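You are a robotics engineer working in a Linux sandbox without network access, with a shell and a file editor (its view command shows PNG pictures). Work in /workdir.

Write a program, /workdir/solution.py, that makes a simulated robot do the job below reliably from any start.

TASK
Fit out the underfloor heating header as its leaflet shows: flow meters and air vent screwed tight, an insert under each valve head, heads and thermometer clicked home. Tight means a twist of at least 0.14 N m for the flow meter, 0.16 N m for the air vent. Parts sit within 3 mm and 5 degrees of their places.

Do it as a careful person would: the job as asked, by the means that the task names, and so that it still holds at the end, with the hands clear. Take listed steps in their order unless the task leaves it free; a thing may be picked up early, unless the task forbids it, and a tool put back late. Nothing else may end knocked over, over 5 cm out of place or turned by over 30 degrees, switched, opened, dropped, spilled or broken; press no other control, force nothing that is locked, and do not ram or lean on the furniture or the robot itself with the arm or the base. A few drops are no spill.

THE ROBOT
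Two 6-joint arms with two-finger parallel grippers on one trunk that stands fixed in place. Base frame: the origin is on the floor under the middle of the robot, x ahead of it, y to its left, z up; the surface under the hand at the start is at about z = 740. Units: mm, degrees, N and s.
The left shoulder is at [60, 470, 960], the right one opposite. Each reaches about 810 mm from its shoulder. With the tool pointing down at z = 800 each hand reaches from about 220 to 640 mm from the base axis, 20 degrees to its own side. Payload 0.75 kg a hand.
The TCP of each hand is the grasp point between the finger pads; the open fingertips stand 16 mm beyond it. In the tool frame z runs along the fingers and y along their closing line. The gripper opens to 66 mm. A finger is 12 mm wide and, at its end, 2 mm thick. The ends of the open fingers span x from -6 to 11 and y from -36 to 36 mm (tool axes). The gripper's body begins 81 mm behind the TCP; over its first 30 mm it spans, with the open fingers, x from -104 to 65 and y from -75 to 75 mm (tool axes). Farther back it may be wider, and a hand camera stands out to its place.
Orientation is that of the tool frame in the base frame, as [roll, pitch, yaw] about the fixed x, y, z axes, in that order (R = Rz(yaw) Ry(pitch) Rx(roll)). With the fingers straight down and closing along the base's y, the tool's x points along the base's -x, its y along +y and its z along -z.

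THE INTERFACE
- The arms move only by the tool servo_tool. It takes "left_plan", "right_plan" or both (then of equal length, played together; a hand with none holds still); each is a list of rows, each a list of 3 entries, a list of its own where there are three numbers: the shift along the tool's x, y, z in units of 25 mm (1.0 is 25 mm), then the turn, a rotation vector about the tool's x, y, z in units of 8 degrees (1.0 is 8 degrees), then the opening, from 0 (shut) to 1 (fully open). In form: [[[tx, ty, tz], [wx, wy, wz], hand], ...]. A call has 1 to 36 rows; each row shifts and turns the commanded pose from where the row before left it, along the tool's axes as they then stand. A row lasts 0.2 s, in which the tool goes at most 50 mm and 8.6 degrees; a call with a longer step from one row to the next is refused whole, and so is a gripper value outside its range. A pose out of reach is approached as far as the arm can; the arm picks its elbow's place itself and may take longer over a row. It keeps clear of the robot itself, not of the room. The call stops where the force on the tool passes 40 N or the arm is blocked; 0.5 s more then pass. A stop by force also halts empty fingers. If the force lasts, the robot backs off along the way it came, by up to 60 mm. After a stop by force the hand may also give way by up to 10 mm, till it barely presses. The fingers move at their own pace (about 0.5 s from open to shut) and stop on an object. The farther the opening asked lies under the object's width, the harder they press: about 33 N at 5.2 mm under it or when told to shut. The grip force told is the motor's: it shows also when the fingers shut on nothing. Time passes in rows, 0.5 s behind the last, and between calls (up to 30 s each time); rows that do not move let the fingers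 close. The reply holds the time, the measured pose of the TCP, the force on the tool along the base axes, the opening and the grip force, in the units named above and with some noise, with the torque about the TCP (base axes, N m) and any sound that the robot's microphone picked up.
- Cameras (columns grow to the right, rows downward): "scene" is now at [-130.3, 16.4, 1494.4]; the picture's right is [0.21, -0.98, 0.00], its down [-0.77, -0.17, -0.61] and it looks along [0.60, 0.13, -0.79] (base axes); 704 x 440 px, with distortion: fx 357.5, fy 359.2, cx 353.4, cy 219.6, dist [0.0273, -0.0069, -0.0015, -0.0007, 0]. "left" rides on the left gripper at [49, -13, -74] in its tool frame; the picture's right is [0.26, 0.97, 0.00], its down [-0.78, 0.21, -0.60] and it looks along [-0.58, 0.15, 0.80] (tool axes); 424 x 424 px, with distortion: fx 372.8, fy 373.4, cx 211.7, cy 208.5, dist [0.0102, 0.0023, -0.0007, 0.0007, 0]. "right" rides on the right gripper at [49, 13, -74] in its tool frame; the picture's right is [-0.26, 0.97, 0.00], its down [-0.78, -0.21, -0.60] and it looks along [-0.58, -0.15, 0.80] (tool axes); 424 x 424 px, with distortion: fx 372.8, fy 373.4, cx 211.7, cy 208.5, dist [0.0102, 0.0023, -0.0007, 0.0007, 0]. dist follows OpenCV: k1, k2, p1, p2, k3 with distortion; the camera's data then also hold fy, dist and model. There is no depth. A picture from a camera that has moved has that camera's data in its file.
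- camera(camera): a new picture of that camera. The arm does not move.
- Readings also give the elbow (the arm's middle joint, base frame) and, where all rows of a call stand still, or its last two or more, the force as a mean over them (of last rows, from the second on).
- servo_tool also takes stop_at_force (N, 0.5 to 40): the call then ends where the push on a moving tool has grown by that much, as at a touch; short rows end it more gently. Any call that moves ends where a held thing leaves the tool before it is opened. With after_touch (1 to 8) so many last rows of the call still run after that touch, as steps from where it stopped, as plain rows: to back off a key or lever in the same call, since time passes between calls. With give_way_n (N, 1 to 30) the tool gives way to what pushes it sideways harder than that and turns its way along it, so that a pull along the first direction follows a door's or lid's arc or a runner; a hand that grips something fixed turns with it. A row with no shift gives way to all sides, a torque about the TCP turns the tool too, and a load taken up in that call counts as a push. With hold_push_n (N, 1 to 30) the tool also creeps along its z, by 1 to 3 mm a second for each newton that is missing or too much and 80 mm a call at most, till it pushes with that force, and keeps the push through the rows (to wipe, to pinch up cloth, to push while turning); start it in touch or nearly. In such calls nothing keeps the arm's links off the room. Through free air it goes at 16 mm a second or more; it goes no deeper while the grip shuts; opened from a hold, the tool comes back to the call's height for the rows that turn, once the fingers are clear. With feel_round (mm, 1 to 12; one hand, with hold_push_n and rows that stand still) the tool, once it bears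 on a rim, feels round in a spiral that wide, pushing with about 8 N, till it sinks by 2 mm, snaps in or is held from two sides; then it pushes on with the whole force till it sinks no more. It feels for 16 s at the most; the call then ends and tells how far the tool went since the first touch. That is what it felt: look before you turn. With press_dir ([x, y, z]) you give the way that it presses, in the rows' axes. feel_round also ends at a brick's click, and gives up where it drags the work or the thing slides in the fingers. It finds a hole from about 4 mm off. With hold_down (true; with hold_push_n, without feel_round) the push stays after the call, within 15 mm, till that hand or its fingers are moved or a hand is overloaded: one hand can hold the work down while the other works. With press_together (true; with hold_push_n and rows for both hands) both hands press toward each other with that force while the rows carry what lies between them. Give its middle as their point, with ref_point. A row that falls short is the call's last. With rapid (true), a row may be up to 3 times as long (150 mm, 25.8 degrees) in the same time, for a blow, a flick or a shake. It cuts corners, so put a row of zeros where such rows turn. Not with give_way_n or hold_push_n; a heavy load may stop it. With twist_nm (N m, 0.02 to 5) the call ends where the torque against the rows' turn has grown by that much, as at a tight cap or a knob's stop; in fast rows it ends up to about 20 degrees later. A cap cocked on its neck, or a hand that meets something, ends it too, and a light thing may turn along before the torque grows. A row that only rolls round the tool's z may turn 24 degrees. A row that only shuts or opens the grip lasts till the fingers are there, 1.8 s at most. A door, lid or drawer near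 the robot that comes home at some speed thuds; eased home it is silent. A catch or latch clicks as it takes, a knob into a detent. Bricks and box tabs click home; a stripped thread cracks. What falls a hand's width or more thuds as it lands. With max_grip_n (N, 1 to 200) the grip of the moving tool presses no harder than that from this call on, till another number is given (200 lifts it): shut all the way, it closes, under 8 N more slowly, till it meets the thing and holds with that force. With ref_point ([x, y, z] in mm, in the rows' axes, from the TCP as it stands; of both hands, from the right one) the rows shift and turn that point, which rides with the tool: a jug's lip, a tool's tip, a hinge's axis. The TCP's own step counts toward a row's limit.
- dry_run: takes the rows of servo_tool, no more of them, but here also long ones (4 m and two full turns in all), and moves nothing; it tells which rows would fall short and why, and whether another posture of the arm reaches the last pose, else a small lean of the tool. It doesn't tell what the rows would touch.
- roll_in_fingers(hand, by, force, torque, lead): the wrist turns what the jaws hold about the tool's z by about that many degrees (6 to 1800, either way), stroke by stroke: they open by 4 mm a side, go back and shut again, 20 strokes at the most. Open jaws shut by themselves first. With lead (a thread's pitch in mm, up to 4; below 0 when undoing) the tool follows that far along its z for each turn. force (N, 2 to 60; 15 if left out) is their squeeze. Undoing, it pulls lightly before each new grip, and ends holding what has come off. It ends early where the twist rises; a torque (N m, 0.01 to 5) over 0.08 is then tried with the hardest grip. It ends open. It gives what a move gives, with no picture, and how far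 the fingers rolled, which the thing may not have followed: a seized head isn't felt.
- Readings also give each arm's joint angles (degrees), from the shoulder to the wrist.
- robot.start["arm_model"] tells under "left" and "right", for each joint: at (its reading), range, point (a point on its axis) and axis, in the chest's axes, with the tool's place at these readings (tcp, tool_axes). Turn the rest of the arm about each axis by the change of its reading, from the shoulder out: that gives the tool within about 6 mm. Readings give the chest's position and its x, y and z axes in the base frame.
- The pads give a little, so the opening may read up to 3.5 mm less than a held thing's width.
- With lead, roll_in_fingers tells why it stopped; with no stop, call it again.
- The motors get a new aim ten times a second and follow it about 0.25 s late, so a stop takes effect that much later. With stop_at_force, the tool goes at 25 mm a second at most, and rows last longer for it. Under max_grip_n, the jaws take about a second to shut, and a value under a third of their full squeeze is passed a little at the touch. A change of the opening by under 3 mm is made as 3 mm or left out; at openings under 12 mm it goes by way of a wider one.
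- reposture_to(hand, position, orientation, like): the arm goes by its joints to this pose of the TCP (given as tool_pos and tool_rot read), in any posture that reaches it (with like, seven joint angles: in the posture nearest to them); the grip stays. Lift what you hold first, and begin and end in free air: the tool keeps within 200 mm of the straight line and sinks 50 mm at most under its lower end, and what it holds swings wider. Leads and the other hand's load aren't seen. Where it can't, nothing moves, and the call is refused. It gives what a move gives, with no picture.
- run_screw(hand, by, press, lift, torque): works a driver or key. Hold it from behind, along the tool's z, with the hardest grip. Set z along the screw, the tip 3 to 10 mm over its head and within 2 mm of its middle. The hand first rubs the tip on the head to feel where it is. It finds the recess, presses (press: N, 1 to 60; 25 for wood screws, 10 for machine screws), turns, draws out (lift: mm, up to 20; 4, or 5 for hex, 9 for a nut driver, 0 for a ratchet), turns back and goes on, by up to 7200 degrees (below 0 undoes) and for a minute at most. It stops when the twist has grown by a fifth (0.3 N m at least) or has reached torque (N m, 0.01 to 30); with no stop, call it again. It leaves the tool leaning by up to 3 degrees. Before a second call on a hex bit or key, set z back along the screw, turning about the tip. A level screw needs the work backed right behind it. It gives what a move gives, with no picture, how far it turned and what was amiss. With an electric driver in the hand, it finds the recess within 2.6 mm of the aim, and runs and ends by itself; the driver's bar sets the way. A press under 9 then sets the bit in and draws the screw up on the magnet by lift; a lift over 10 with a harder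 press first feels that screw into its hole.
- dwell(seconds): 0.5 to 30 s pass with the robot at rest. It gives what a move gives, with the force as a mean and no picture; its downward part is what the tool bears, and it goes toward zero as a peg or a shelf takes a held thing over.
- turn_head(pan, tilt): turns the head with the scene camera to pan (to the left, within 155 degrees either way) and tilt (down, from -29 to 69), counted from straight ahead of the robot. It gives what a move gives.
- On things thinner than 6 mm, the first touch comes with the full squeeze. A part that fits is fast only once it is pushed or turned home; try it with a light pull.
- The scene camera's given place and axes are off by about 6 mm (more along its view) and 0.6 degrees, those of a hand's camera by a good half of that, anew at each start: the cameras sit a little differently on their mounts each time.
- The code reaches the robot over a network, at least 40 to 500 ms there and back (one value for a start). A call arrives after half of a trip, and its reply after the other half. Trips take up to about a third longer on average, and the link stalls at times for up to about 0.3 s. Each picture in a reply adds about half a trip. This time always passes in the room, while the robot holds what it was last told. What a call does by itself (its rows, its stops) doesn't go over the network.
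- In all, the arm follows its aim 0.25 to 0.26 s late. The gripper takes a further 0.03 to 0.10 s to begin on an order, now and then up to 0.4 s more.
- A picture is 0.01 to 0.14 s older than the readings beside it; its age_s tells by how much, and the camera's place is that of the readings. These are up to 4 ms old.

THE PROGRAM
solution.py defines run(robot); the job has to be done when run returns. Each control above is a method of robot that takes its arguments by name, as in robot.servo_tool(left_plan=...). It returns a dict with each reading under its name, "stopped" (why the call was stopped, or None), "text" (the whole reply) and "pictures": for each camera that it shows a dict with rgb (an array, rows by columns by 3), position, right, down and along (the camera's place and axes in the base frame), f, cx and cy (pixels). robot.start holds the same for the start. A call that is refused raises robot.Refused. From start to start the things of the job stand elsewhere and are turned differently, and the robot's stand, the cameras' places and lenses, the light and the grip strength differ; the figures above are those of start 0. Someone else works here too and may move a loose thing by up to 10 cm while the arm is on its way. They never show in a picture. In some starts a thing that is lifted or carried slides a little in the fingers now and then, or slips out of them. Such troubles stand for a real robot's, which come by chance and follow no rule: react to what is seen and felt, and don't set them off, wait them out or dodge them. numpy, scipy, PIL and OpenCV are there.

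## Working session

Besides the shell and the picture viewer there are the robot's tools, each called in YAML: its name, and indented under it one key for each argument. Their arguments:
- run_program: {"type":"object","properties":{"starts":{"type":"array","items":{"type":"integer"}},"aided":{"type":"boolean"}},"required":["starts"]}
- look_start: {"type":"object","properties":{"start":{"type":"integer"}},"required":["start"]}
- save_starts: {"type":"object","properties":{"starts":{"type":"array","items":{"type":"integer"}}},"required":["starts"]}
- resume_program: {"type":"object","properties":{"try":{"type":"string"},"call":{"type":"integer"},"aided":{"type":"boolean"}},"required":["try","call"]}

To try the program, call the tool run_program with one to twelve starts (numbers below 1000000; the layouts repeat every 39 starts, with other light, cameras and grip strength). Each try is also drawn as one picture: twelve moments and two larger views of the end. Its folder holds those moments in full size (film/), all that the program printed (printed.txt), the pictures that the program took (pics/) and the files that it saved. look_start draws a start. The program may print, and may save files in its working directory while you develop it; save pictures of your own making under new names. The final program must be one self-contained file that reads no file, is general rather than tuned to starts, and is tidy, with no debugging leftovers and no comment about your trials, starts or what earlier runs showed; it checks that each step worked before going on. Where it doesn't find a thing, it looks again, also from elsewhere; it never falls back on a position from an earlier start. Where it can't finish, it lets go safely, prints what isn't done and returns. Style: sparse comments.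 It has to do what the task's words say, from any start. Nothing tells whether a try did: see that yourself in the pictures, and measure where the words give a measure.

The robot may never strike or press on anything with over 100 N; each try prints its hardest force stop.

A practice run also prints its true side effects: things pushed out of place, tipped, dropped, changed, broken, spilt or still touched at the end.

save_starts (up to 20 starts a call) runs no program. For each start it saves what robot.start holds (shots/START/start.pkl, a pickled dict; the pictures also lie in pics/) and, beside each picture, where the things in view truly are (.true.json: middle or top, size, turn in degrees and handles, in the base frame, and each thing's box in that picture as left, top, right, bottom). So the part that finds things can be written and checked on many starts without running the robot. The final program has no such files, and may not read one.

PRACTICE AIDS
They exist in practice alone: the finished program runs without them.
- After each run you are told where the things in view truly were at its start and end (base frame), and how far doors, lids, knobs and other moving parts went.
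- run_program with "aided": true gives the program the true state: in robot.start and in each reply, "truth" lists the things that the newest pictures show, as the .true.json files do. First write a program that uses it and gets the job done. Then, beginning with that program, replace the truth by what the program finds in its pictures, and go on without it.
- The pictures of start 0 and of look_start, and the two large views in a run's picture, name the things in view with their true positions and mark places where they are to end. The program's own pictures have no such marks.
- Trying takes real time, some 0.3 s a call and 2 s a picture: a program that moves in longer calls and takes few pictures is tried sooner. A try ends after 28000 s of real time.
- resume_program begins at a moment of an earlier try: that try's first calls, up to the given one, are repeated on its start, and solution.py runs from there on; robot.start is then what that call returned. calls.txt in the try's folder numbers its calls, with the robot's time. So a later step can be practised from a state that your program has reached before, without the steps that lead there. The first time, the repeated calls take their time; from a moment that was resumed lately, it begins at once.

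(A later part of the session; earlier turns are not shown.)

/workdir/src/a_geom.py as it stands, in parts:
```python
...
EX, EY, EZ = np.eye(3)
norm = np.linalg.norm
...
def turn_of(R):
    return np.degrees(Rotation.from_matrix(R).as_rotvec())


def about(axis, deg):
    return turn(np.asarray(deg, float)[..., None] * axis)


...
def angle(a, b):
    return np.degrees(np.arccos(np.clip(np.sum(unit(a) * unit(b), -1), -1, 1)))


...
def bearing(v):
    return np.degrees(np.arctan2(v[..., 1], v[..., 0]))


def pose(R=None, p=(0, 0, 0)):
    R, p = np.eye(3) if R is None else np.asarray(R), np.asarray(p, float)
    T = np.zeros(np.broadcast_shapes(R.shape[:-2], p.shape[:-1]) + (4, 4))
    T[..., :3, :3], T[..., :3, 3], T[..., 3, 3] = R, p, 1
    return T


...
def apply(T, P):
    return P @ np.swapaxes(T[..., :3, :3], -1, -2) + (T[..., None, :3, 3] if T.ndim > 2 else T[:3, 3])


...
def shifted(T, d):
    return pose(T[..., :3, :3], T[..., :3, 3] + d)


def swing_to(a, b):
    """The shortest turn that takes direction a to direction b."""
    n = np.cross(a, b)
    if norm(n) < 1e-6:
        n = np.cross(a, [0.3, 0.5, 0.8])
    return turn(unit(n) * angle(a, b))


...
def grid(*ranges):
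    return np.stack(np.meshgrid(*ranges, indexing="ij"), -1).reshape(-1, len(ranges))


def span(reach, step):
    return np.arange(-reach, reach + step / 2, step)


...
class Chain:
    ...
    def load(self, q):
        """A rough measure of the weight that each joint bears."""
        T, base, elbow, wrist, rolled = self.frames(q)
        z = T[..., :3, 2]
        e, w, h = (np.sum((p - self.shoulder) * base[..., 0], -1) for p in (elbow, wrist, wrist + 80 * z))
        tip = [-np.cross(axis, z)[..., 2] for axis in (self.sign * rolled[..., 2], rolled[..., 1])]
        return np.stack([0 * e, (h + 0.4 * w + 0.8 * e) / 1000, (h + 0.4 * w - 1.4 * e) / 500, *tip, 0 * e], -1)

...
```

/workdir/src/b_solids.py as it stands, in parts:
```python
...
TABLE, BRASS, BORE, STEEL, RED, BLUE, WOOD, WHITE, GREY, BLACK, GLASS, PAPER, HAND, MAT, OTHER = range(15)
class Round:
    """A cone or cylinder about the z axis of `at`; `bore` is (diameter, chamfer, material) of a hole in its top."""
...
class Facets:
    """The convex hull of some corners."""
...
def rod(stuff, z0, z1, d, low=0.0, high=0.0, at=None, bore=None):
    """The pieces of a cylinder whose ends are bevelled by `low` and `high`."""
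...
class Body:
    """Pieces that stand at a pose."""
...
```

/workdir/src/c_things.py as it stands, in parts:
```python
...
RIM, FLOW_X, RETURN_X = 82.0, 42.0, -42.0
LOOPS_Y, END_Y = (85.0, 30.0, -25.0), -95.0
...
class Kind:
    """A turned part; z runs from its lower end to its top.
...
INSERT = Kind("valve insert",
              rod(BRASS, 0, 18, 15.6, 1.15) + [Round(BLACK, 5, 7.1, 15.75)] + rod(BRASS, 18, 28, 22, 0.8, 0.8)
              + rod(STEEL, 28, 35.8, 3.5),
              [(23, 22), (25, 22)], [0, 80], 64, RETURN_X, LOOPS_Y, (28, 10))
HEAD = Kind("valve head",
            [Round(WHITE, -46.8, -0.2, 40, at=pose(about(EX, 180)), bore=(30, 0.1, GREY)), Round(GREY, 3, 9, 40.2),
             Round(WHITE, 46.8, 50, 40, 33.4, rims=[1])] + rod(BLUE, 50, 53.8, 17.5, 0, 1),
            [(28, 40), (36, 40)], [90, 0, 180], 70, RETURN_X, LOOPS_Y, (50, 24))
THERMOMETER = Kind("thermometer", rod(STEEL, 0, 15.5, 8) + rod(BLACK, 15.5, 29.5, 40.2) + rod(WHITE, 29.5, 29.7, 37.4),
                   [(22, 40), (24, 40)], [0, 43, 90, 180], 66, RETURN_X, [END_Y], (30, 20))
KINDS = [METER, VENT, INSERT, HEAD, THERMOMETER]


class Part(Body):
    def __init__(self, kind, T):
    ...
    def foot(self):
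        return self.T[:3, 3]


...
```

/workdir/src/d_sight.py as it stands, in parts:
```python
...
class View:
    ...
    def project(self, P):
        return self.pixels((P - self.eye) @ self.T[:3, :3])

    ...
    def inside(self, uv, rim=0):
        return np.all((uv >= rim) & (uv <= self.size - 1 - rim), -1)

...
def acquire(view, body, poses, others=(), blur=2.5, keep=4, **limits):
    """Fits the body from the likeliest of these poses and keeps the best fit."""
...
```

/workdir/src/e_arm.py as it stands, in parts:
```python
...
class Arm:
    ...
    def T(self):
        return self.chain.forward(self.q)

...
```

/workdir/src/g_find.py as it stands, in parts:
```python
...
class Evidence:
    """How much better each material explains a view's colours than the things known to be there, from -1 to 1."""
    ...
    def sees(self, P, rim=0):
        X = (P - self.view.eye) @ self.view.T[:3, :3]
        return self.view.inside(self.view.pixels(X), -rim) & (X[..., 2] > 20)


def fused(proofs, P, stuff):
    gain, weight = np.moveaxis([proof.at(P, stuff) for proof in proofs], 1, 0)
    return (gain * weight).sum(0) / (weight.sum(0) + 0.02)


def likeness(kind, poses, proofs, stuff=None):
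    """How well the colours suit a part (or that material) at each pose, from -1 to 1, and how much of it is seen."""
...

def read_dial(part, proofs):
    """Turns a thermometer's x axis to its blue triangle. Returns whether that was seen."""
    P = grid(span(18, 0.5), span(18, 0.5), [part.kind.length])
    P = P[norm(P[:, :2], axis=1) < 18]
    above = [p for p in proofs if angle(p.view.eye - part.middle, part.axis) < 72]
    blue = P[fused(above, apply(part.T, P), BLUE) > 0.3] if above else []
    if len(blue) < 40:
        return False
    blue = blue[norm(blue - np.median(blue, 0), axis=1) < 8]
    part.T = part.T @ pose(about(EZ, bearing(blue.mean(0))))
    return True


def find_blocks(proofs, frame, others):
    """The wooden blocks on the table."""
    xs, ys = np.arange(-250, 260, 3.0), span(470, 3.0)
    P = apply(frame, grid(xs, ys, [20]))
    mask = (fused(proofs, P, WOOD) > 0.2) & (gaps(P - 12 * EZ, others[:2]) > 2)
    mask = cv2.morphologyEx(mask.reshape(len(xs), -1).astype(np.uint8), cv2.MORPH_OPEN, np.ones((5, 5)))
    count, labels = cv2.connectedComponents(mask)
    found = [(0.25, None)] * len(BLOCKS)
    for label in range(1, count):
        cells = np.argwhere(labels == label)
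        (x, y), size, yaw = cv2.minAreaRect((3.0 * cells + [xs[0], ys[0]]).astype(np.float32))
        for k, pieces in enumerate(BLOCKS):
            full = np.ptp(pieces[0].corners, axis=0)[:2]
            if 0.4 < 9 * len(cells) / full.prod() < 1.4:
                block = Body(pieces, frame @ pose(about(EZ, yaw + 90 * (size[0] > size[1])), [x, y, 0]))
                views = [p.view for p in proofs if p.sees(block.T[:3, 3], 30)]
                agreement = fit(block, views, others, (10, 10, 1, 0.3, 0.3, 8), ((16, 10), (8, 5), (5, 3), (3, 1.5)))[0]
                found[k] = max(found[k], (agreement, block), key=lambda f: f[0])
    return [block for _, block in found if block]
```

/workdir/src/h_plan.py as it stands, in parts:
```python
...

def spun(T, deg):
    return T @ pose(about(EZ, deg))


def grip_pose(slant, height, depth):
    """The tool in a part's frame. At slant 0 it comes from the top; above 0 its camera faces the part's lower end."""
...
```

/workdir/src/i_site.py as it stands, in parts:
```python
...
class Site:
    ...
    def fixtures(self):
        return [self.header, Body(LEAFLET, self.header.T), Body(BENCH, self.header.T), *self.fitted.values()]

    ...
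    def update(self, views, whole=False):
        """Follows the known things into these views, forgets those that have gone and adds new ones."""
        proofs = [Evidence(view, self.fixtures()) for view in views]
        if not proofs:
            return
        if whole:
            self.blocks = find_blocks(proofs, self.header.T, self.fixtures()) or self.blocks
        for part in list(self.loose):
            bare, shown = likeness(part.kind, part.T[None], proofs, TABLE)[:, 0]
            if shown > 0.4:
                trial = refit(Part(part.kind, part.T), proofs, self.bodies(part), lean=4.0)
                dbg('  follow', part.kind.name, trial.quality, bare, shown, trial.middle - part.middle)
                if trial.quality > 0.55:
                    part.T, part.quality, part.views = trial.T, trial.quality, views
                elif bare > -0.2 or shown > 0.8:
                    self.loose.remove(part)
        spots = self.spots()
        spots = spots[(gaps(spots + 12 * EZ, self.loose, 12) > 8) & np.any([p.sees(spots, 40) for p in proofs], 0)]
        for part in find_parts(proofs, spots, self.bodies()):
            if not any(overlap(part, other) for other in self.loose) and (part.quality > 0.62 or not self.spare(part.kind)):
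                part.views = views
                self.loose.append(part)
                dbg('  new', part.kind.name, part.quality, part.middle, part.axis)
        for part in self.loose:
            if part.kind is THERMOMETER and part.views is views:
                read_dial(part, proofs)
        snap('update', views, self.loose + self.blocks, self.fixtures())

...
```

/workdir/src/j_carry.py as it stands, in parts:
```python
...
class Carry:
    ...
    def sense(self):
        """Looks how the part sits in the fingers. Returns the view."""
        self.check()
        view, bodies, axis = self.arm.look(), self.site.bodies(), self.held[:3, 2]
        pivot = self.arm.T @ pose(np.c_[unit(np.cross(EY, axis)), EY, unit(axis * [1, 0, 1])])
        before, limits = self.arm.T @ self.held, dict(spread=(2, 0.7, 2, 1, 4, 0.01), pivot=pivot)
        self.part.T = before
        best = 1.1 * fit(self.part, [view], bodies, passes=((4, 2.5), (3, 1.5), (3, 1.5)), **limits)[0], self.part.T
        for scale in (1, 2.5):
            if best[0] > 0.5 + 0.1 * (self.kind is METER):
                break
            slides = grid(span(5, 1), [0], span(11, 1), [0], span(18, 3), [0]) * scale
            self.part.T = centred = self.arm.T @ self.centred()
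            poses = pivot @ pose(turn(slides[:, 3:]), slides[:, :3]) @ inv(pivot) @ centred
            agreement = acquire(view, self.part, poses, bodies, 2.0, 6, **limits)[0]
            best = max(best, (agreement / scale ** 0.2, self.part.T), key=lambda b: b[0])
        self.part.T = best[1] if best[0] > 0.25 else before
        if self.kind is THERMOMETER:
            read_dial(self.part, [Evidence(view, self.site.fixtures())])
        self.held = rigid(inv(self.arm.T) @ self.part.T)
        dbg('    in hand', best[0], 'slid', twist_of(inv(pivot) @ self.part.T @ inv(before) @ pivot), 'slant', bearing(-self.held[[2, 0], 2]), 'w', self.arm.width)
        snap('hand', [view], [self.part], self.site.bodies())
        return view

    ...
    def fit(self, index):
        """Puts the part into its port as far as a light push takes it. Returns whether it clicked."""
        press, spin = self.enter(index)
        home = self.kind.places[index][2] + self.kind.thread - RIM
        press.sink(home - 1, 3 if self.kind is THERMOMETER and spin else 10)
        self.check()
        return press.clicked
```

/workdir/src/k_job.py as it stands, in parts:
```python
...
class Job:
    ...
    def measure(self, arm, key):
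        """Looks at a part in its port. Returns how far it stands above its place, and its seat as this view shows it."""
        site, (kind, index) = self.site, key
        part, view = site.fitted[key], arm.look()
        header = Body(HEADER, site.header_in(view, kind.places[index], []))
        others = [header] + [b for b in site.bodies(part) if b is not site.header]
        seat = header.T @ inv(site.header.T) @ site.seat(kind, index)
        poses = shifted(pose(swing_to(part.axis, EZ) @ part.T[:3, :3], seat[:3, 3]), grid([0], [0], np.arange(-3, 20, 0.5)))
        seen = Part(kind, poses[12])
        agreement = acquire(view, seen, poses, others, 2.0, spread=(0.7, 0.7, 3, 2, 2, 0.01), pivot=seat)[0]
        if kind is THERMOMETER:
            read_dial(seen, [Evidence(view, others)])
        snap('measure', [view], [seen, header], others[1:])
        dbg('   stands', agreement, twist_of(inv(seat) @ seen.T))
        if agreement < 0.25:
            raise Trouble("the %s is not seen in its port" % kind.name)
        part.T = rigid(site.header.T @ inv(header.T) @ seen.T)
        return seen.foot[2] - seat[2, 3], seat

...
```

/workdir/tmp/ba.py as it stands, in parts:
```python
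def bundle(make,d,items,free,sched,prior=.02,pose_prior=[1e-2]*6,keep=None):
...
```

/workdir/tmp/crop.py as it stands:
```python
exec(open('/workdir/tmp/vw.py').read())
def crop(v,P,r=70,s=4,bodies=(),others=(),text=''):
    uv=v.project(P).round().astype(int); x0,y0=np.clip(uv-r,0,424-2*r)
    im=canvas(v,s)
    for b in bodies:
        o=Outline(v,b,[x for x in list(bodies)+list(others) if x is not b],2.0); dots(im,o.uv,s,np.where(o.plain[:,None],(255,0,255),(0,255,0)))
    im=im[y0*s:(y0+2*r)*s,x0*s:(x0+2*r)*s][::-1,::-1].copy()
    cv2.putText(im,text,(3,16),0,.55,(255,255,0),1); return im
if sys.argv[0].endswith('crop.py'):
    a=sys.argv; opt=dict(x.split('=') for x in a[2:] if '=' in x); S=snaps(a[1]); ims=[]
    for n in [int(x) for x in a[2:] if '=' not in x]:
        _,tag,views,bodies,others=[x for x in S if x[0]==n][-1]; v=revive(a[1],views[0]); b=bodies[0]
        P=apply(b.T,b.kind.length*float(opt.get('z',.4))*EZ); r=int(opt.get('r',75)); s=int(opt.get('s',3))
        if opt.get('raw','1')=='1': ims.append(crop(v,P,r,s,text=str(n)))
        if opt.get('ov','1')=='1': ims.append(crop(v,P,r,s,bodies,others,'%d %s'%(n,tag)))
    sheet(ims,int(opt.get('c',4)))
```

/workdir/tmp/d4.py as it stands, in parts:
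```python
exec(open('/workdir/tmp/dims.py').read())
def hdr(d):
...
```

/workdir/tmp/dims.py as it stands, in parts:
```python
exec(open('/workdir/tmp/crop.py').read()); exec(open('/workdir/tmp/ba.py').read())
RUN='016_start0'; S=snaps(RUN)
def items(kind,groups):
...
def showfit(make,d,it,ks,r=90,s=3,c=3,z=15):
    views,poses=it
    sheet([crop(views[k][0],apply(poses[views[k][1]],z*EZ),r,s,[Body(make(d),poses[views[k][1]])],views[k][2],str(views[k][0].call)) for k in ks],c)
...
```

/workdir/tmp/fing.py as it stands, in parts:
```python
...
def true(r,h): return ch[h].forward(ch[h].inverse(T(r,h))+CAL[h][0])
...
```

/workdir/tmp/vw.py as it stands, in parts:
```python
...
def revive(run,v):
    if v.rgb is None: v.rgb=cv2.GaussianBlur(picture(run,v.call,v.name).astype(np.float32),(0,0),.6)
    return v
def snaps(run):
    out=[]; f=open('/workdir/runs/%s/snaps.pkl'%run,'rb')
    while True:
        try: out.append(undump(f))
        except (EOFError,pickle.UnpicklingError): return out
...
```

View /workdir/tmp/a.png

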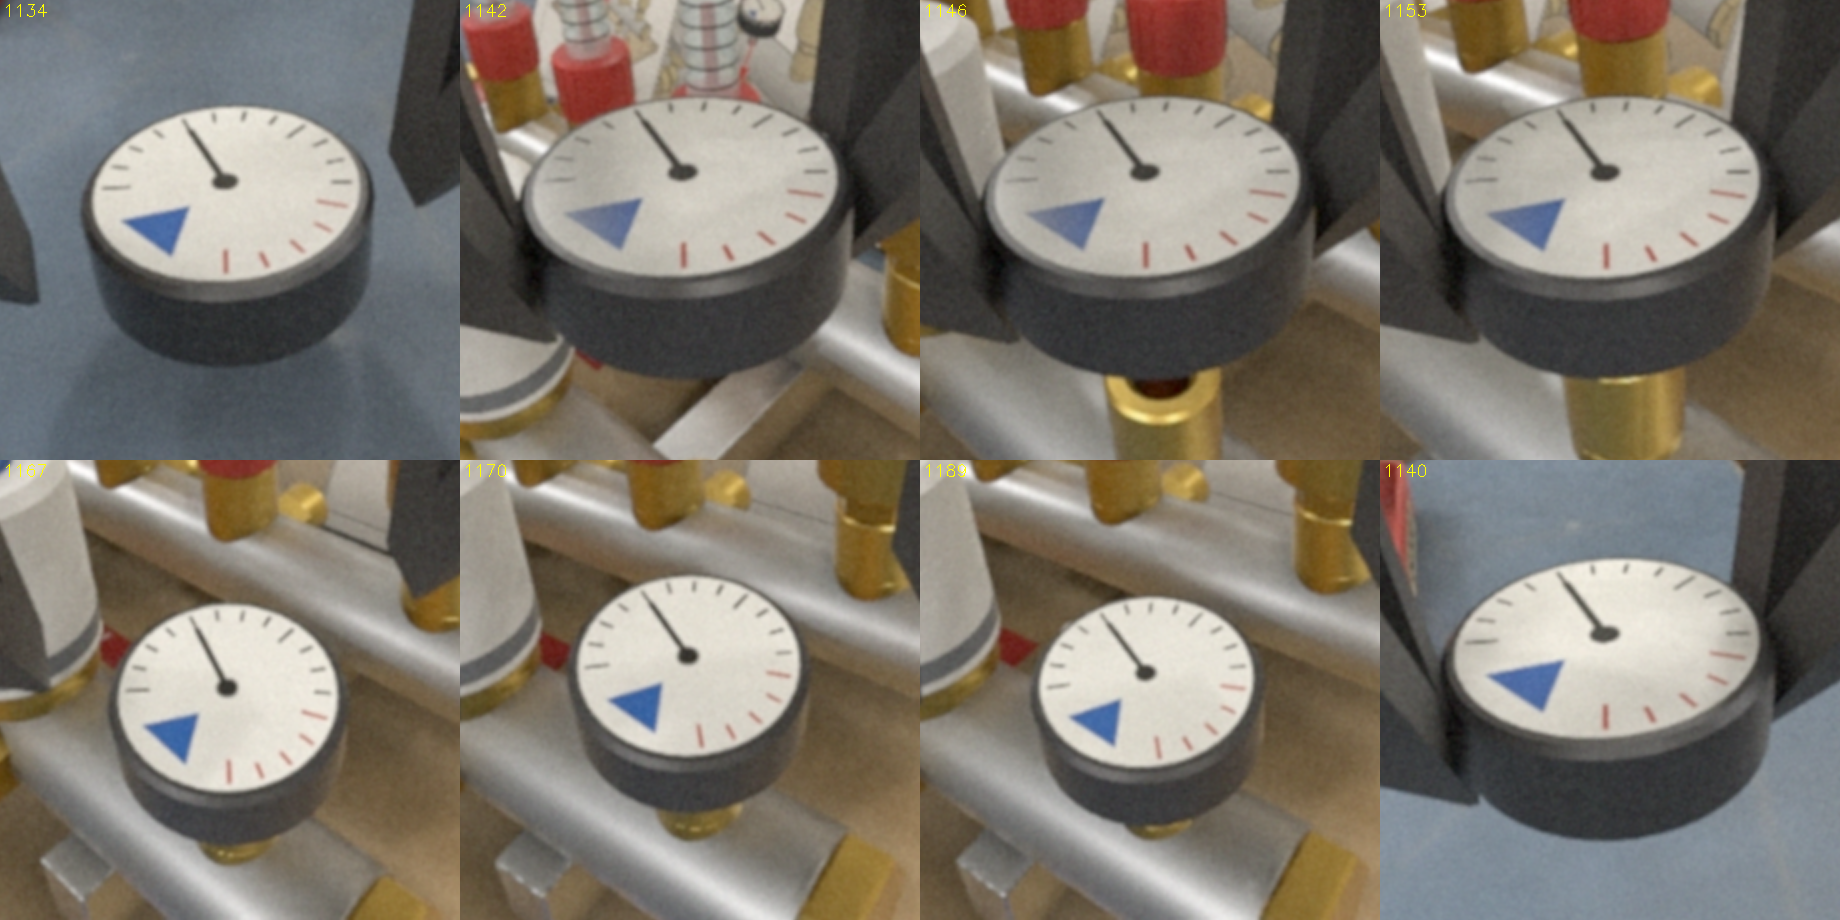

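```bash
cd /workdir && export OMP_NUM_THREADS=1 OPENBLAS_NUM_THREADS=1; cat > tmp/d5.py <<'EOF'
exec(open('/workdir/tmp/dims.py').read().replace('016_start0','023_start0'))
def thermo(d):
    g=type('G',(),d)
    return rod(STEEL,0,g.h1,8.3,.8)+rod(BLACK,g.h1,g.h2,g.dc,g.c1,g.c2)+[Round(WHITE,g.h2-.1,30,g.df,rims=[1]),Round(BLACK,30,30.02,g.dh,rims=[1]),
      Facets(BLUE,[(x,y,z) for x,y in ((g.a,0),(g.b,g.w),(g.b,-g.w)) for z in (29,30.02)])]
it=items(THERMOMETER,[[1134],[1140,1142,1144,1146],[1153],[1167],[1170],[1189]])
d=dict(h1=16,h2=29.9,dc=40,c1=1,c2=1.2,df=37,dh=3,a=6,b=15,w=5.3)
d=bundle(thermo,d,it,set(),[(6,3,100),(4,2,100)],pose_prior=[.1,.1,.1,.1,.1,.01])
d=bundle(thermo,d,it,set(d)-{'dc','h2'},[(6,3,100),(4,2,100),(3,1.5,100),(3,1.2,100),(3,1,100)],pose_prior=[.1,.1,.1,.1,.1,.01])
showfit(thermo,d,it,[0,2,4,6,7,8],r=105,s=3,c=3,z=22)
for p in it[1]: print(p[:3,3],turn_of(p[:3,:3]),bearing(p[:3,0]))
print([bearing(x[3][1].T[:3,0]) for x in S if x[0] in(1167,1170,1189)])
EOF
python3 tmp/d5.py
```

```text
score 0.408; score 0.336; 

score 0.642; score 0.654; score 0.604; score 0.558; score 0.52; 
h1=15.62(?5.0), c1=0.62(?5.0), c2=1.73, df=36.59, dh=3.46, a=6.70, b=14.61, w=5.03
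[ 372.76 -292.59  740.47] [-0.43  0.16 33.09] 33.08961264840043
[ 372.02 -292.79  800.09] [-0.06 -0.04 33.04] 33.03915101802285
[467.06 -24.64 817.87] [ -1.36  -1.34 176.23] 176.23588689248197
[467.21 -24.12 811.36] [ -6.74  -9.77 176.43] 176.58713604875777
[467.22 -24.13 811.37] [ -6.52  -9.76 176.45] 176.60535681591884
[467.28 -24.49 805.25] [ -3.23  -3.46 177.1 ] 177.12071827140096
[np.float64(-0.38156762803938826), np.float64(-0.3961033455585783), np.float64(-0.4441523293095299)]
```

View /workdir/tmp/a.png

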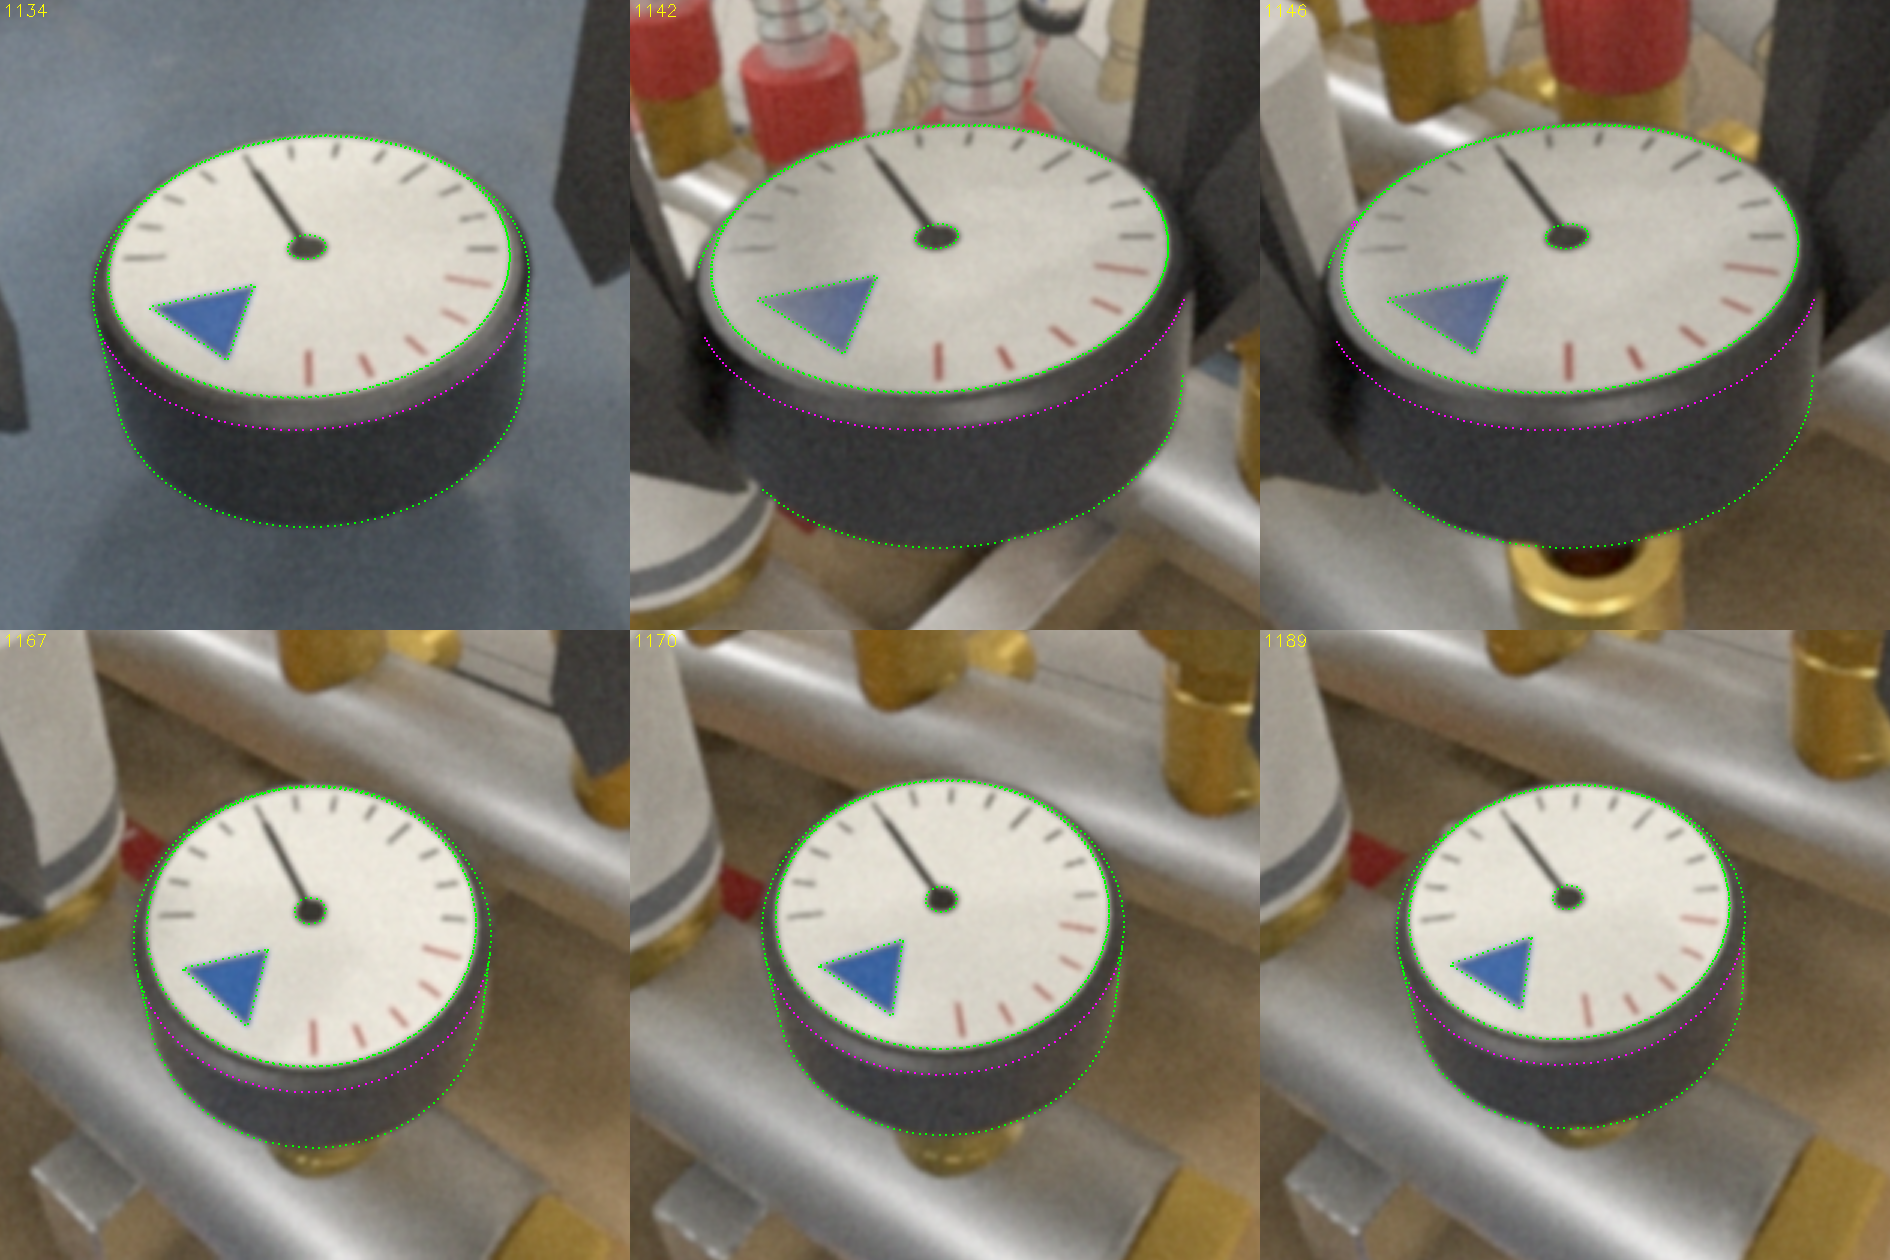

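```bash
cd /workdir && export OMP_NUM_THREADS=1 OPENBLAS_NUM_THREADS=1; cat > tmp/ed.py <<'EOF'
def sub(f,a,b,n=1):
    f='/workdir/src/'+f if '/' not in f else f
    s=open(f).read(); assert a in s,(f,a); assert n!=1 or s.count(a)==1,(f,'many',a); open(f,'w').write(s.replace(a,b))
def between(f,a,b,new):
    f='/workdir/src/'+f; s=open(f).read(); i=s.index(a); j=s.index(b,i+1) if b else len(s); open(f,'w').write(s[:i]+new+s[j:])
EOF
python3 - <<'EOF'
exec(open('/workdir/tmp/ed.py').read())
between('c_things.py','THERMOMETER = Kind','KINDS =','''THERMOMETER = Kind("thermometer",
                   rod(STEEL, 0, 15.7, 8.3) + rod(BLACK, 15.7, 29.9, 40, 0.6, 1.7)
                   + [Round(WHITE, 29.8, 30, 36.6, rims=[1]), Round(BLACK, 30, 30.02, 3.5, rims=[1])],
                   [(22, 40), (24, 40)], [0, 43, 90, 180], 66, RETURN_X, [END_Y], (30, 20))
TRIANGLE = Facets(BLUE, [(x, y, z) for x, y in ((6.7, 0), (14.6, 5), (14.6, -5)) for z in (29, 30.02)])
''')
between('g_find.py','def read_dial','def find_blocks','''def read_dial(part, proofs, others):
    """Turns a thermometer's x axis to its blue triangle, if that is seen."""
    P = grid(span(18, 0.5), span(18, 0.5), [part.kind.length])
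    P = P[norm(P[:, :2], axis=1) < 18]
    above = [p for p in proofs if angle(p.view.eye - part.middle, part.axis) < 72 and p.sees(part.middle)]
    blue = P[fused(above, apply(part.T, P), BLUE) > 0.3] if above else []
    if len(blue) > 30:
        dial = Body(part.pieces + [TRIANGLE], spun(part.T, bearing(np.median(blue, 0))))
        view = min((p.view for p in above), key=lambda v: norm(v.eye - part.middle))
        face = dial.T @ pose(None, part.kind.length * EZ)
        fit(dial, [view], others, (0.5, 0.5, 0.5, 0.5, 0.5, 8), ((6, 4), (4, 2.5), (3, 1.5)), face)
        part.T = spun(part.T, bearing(dial.T[:3, 0] @ part.T[:3, :3]))


''')
sub('h_plan.py','''def spun(T, deg):
    return T @ pose(about(EZ, deg))


''','')
sub('a_geom.py','''def swing_to(''','''def spun(T, deg):
    return T @ pose(about(EZ, deg))


def swing_to(''')
sub('i_site.py','read_dial(part, proofs)','read_dial(part, proofs, self.bodies(part))')
sub('j_carry.py','read_dial(self.part, [Evidence(view, self.site.fixtures())])','read_dial(self.part, [Evidence(view, self.site.fixtures())], bodies)')
sub('k_job.py','read_dial(seen, [Evidence(view, others)])','read_dial(seen, [Evidence(view, others)], others)')
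EOF
cat > tmp/e3.py <<'EOF'
exec(open('/workdir/tmp/vw.py').read())
RUN='023_start0'; S=snaps(RUN)
for n,tag,vs,bodies,others in S:
    for b in bodies:
        if getattr(b,'kind',None) is THERMOMETER and n>=953 and (tag!='update' or n in(953,1130)):
            vs=[revive(RUN,v) for v in vs]; oth=[x for x in list(bodies)+list(others) if x is not b]
            p=Part(THERMOMETER,b.T); ag=fit(p,vs[:3],oth,(1,1,2,3,3,.01),((4,2.5),(3,1.5),(3,1.5)),p.T)[0]
            out=[]
            for s in (0,100):
                p.T=spun(p.T,s); read_dial(p,[Evidence(v,[o for o in oth if not isinstance(o,Part) or o.foot[2]>790]) for v in vs],oth); out.append(round(bearing(p.T[:3,0]),2))
            print(n,tag,round(ag,2),out,p.foot,(p.axis*57.3)[:2])
EOF
python3 tmp/e3.py; python3 -c "
import json;print(json.dumps(json.load(open('/workdir/shots/3/pics/000_scene.true.json')))[:1500])" 2>/dev/null || ls shots/3 shots/3/pics
```

```text
953 update 0.52 [np.float64(32.71), np.float64(33.04)] [ 372.4  -292.77  741.54] [0.59 0.68]
1130 update 0.73 [np.float64(32.87), np.float64(32.89)] [ 372.58 -293.02  739.94] [0.12 0.71]
1134 close 0.73 [np.float64(33.11), np.float64(33.14)] [ 372.73 -292.71  740.39] [0.06 0.52]
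1140 hand 0.81 [np.float64(33.09), np.float64(33.11)] [ 371.99 -292.83  800.09] [0.02 0.05]
1142 hand 0.74 [np.float64(179.39), np.float64(179.38)] [466.52 -29.41 865.6 ] [ 0.2  -0.27]
1144 hand 0.78 [np.float64(175.86), np.float64(175.85)] [466.37 -25.12 848.11] [-0.46 -0.35]
1144 over 0.78 [np.float64(175.85), np.float64(175.85)] [466.37 -25.12 848.11] [-0.46 -0.35]
1146 hand 0.72 [np.float64(178.9), np.float64(178.89)] [464.8  -27.15 830.2 ] [-0.28 -0.26]
1146 over 0.72 [np.float64(178.89), np.float64(178.89)] [464.8  -27.15 830.2 ] [-0.28 -0.26]
1153 hand 0.69 [np.float64(176.34), np.float64(176.35)] [467.08 -24.57 817.83] [-0.88 -0.89]
1167 measure 0.76 [np.float64(176.7), np.float64(176.68)] [467.09 -24.27 811.43] [-4.41 -5.98]
1170 measure 0.76 [np.float64(176.72), np.float64(176.68)] [467.09 -24.28 811.44] [-4.26 -6.  ]
1189 measure 0.77 [np.float64(177.17), np.float64(177.15)] [467.19 -24.59 805.3 ] [-2.04 -2.03]
{"time_s": 0.0, "things": [{"name": "valve insert", "centre": [685.0, 273.0, 758.0], "size": [22.0, 22.0, 36.0], "yaw": -145.0, "tilt": 0, "foot_top_z": [740.0, 776.0], "box": [261, 155, 268, 165]}, {"name": "valve insert", "centre": [331.0, 75.0, 758.0], "size": [22.0, 22.0, 36.0], "yaw": -90.0, "tilt": 0, "foot_top_z": [740.0, 776.0], "box": [315, 241, 323, 251]}, {"name": "valve insert", "centre": [386.0, -138.0, 758.0], "size": [22.0, 22.0, 36.0], "yaw": -145.0, "tilt": 0, "foot_top_z": [740.0, 776.0], "box": [389, 223, 397, 233]}, {"name": "flow meter", "centre": [383.0, 8.0, 753.0], "size": [26.0, 26.0, 72.0], "yaw": -115.0, "tilt": 90, "foot_top_z": [740.0, 766.0], "box": [331, 224, 355, 237]}, {"name": "valve head", "centre": [720.0, -269.0, 760.0], "size": [40.0, 40.0, 54.0], "yaw": -76.0, "tilt": 89, "foot_top_z": [740.0, 780.0], "box": [411,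 147, 429, 156]}, {"name": "flow meter", "centre": [652.0, 385.0, 753.0], "size": [26.0, 26.0, 72.0], "yaw": -63.0, "tilt": 90, "foot_top_z": [740.0, 766.0], "box": [219, 163, 241, 174]}, {"name": "valve head", "centre": [361.0, -85.0, 760.0], "size": [40.0, 40.0, 54.0], "yaw": 2.0, "tilt": 89, "foot_top_z": [740.0, 780.0], "box": [368, 224, 384, 245]}, {"name": "flow meter", "centre": [321.0, 156.0, 753.0], "size": [26.0, 26.0, 72.0], "yaw": 126.0, "tilt": 90, "foot_top_z": [740.0, 766.0], "box": [278, 242, 303, 260]}, {"name": "valve head", "centre": [424.0, -211.0, 760.0], "size": [40.0, 40.0, 54.0], "yaw": -55.0, "tilt": 89,
```

```bash
cd /workdir && export OMP_NUM_THREADS=1 OPENBLAS_NUM_THREADS=1; cat > tmp/e4.py <<'EOF'
exec(open('/workdir/tmp/vw.py').read())
# agreement of a part model on empty and filled ports
def trial(view,kind,seat,others):
    poses = shifted(seat, grid([0], [0], np.arange(-3, 20, 0.5)))
    seen = Part(kind, poses[12])
    ag = acquire(view, seen, poses, others, 2.0, spread=(0.7, 0.7, 3, 2, 2, 0.01), pivot=seat)[0]
    like,shown=likeness(kind,seen.T[None],[Evidence(view,others)])[:,0]
    return ag,like,shown,seen.foot[2]-seat[2,3]
for RUN in('016_start0','021_start0','023_start0'):
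  S=snaps(RUN)
  ms=[x for x in S if x[1]=='measure']
  for n,tag,vs,bodies,others in ms[::3]:
    v=revive(RUN,vs[0]); H=bodies[1]; allb=[H,bodies[0]]+list(others)
    line=[]
    for kind in KINDS:
        for pl in kind.places:
            seat=H.T@pose(about(EZ,180),pl); mid=apply(seat,kind.middle)
            if not v.inside(v.project(mid),40) or norm(mid-v.eye)>260: continue
            here=[b for b in allb if isinstance(b,Part) and norm(b.foot[:2]-seat[:2,3])<6]
            if kind is INSERT and any(b.kind is HEAD for b in here): continue
            me=[b for b in here if b.kind is kind]
            r=trial(v,kind,seat,[b for b in allb if b not in me])
            if r[2]>.5: line.append('%s%s %.2f/%.2f h%.0f'%(kind.name.split()[-1][:3],'+' if me else '-',r[0],r[1],r[3]))
    print(n,' | '.join(line))
EOF
python3 tmp/e4.py
```

```text
99 met+ 0.66/0.75 h4
131 met+ 0.58/0.57 h2
173 met+ 0.53/0.54 h-0
238 met- 0.18/-0.83 h15 | met+ 0.58/0.60 h4 | met+ 0.61/0.83 h-0
280 met+ 0.55/0.55 h1
323 met- 0.19/-0.85 h9 | met+ 0.58/0.65 h-0 | met+ 0.66/0.79 h-0
374 met+ 0.57/0.54 h4
416 met+ 0.59/0.60 h0
518 ven+ 0.42/0.68 h3
549 ven+ 0.45/0.47 h2
591 ven+ 0.45/0.48 h-0
633 ven+ 0.41/0.46 h-0
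725 met+ 0.54/0.61 h-0 | ins+ 0.16/-0.16 h5 | hea- 0.11/-0.56 h15
703 met+ 0.52/0.55 h-0 | ins- 0.16/-0.52 h0 | ins+ 0.56/0.02 h10 | hea- 0.09/-0.40 h15
768 met+ 0.51/0.59 h-0 | ins- 0.22/-0.39 h0 | ins+ 0.51/0.05 h10 | hea- 0.13/-0.39 h13
835 ins+ 0.45/-0.05 h11 | ins+ 0.47/-0.15 h-0 | ins+ 0.53/-0.13 h-0 | hea- 0.10/-0.94 h3 | hea- 0.09/-0.89 h18 | hea- 0.11/-0.86 h14
908 met+ 0.55/0.88 h-0 | hea+ 0.67/-0.93 h5
990 hea+ 0.70/0.41 h5 | hea- 0.18/-0.51 h4
1074 hea+ 0.64/0.39 h6
1103 met+ 0.40/0.51 h-0 | met+ 0.43/0.68 h-0 | met+ 0.43/0.64 h-0 | hea+ 0.70/0.76 h1 | hea+ 0.65/0.84 h1
1170 met+ 0.45/0.61 h-0 | met+ 0.43/0.63 h-0 | ven+ 0.62/0.68 h-0 | hea+ 0.73/0.81 h1 | the+ 0.67/0.71 h6
```

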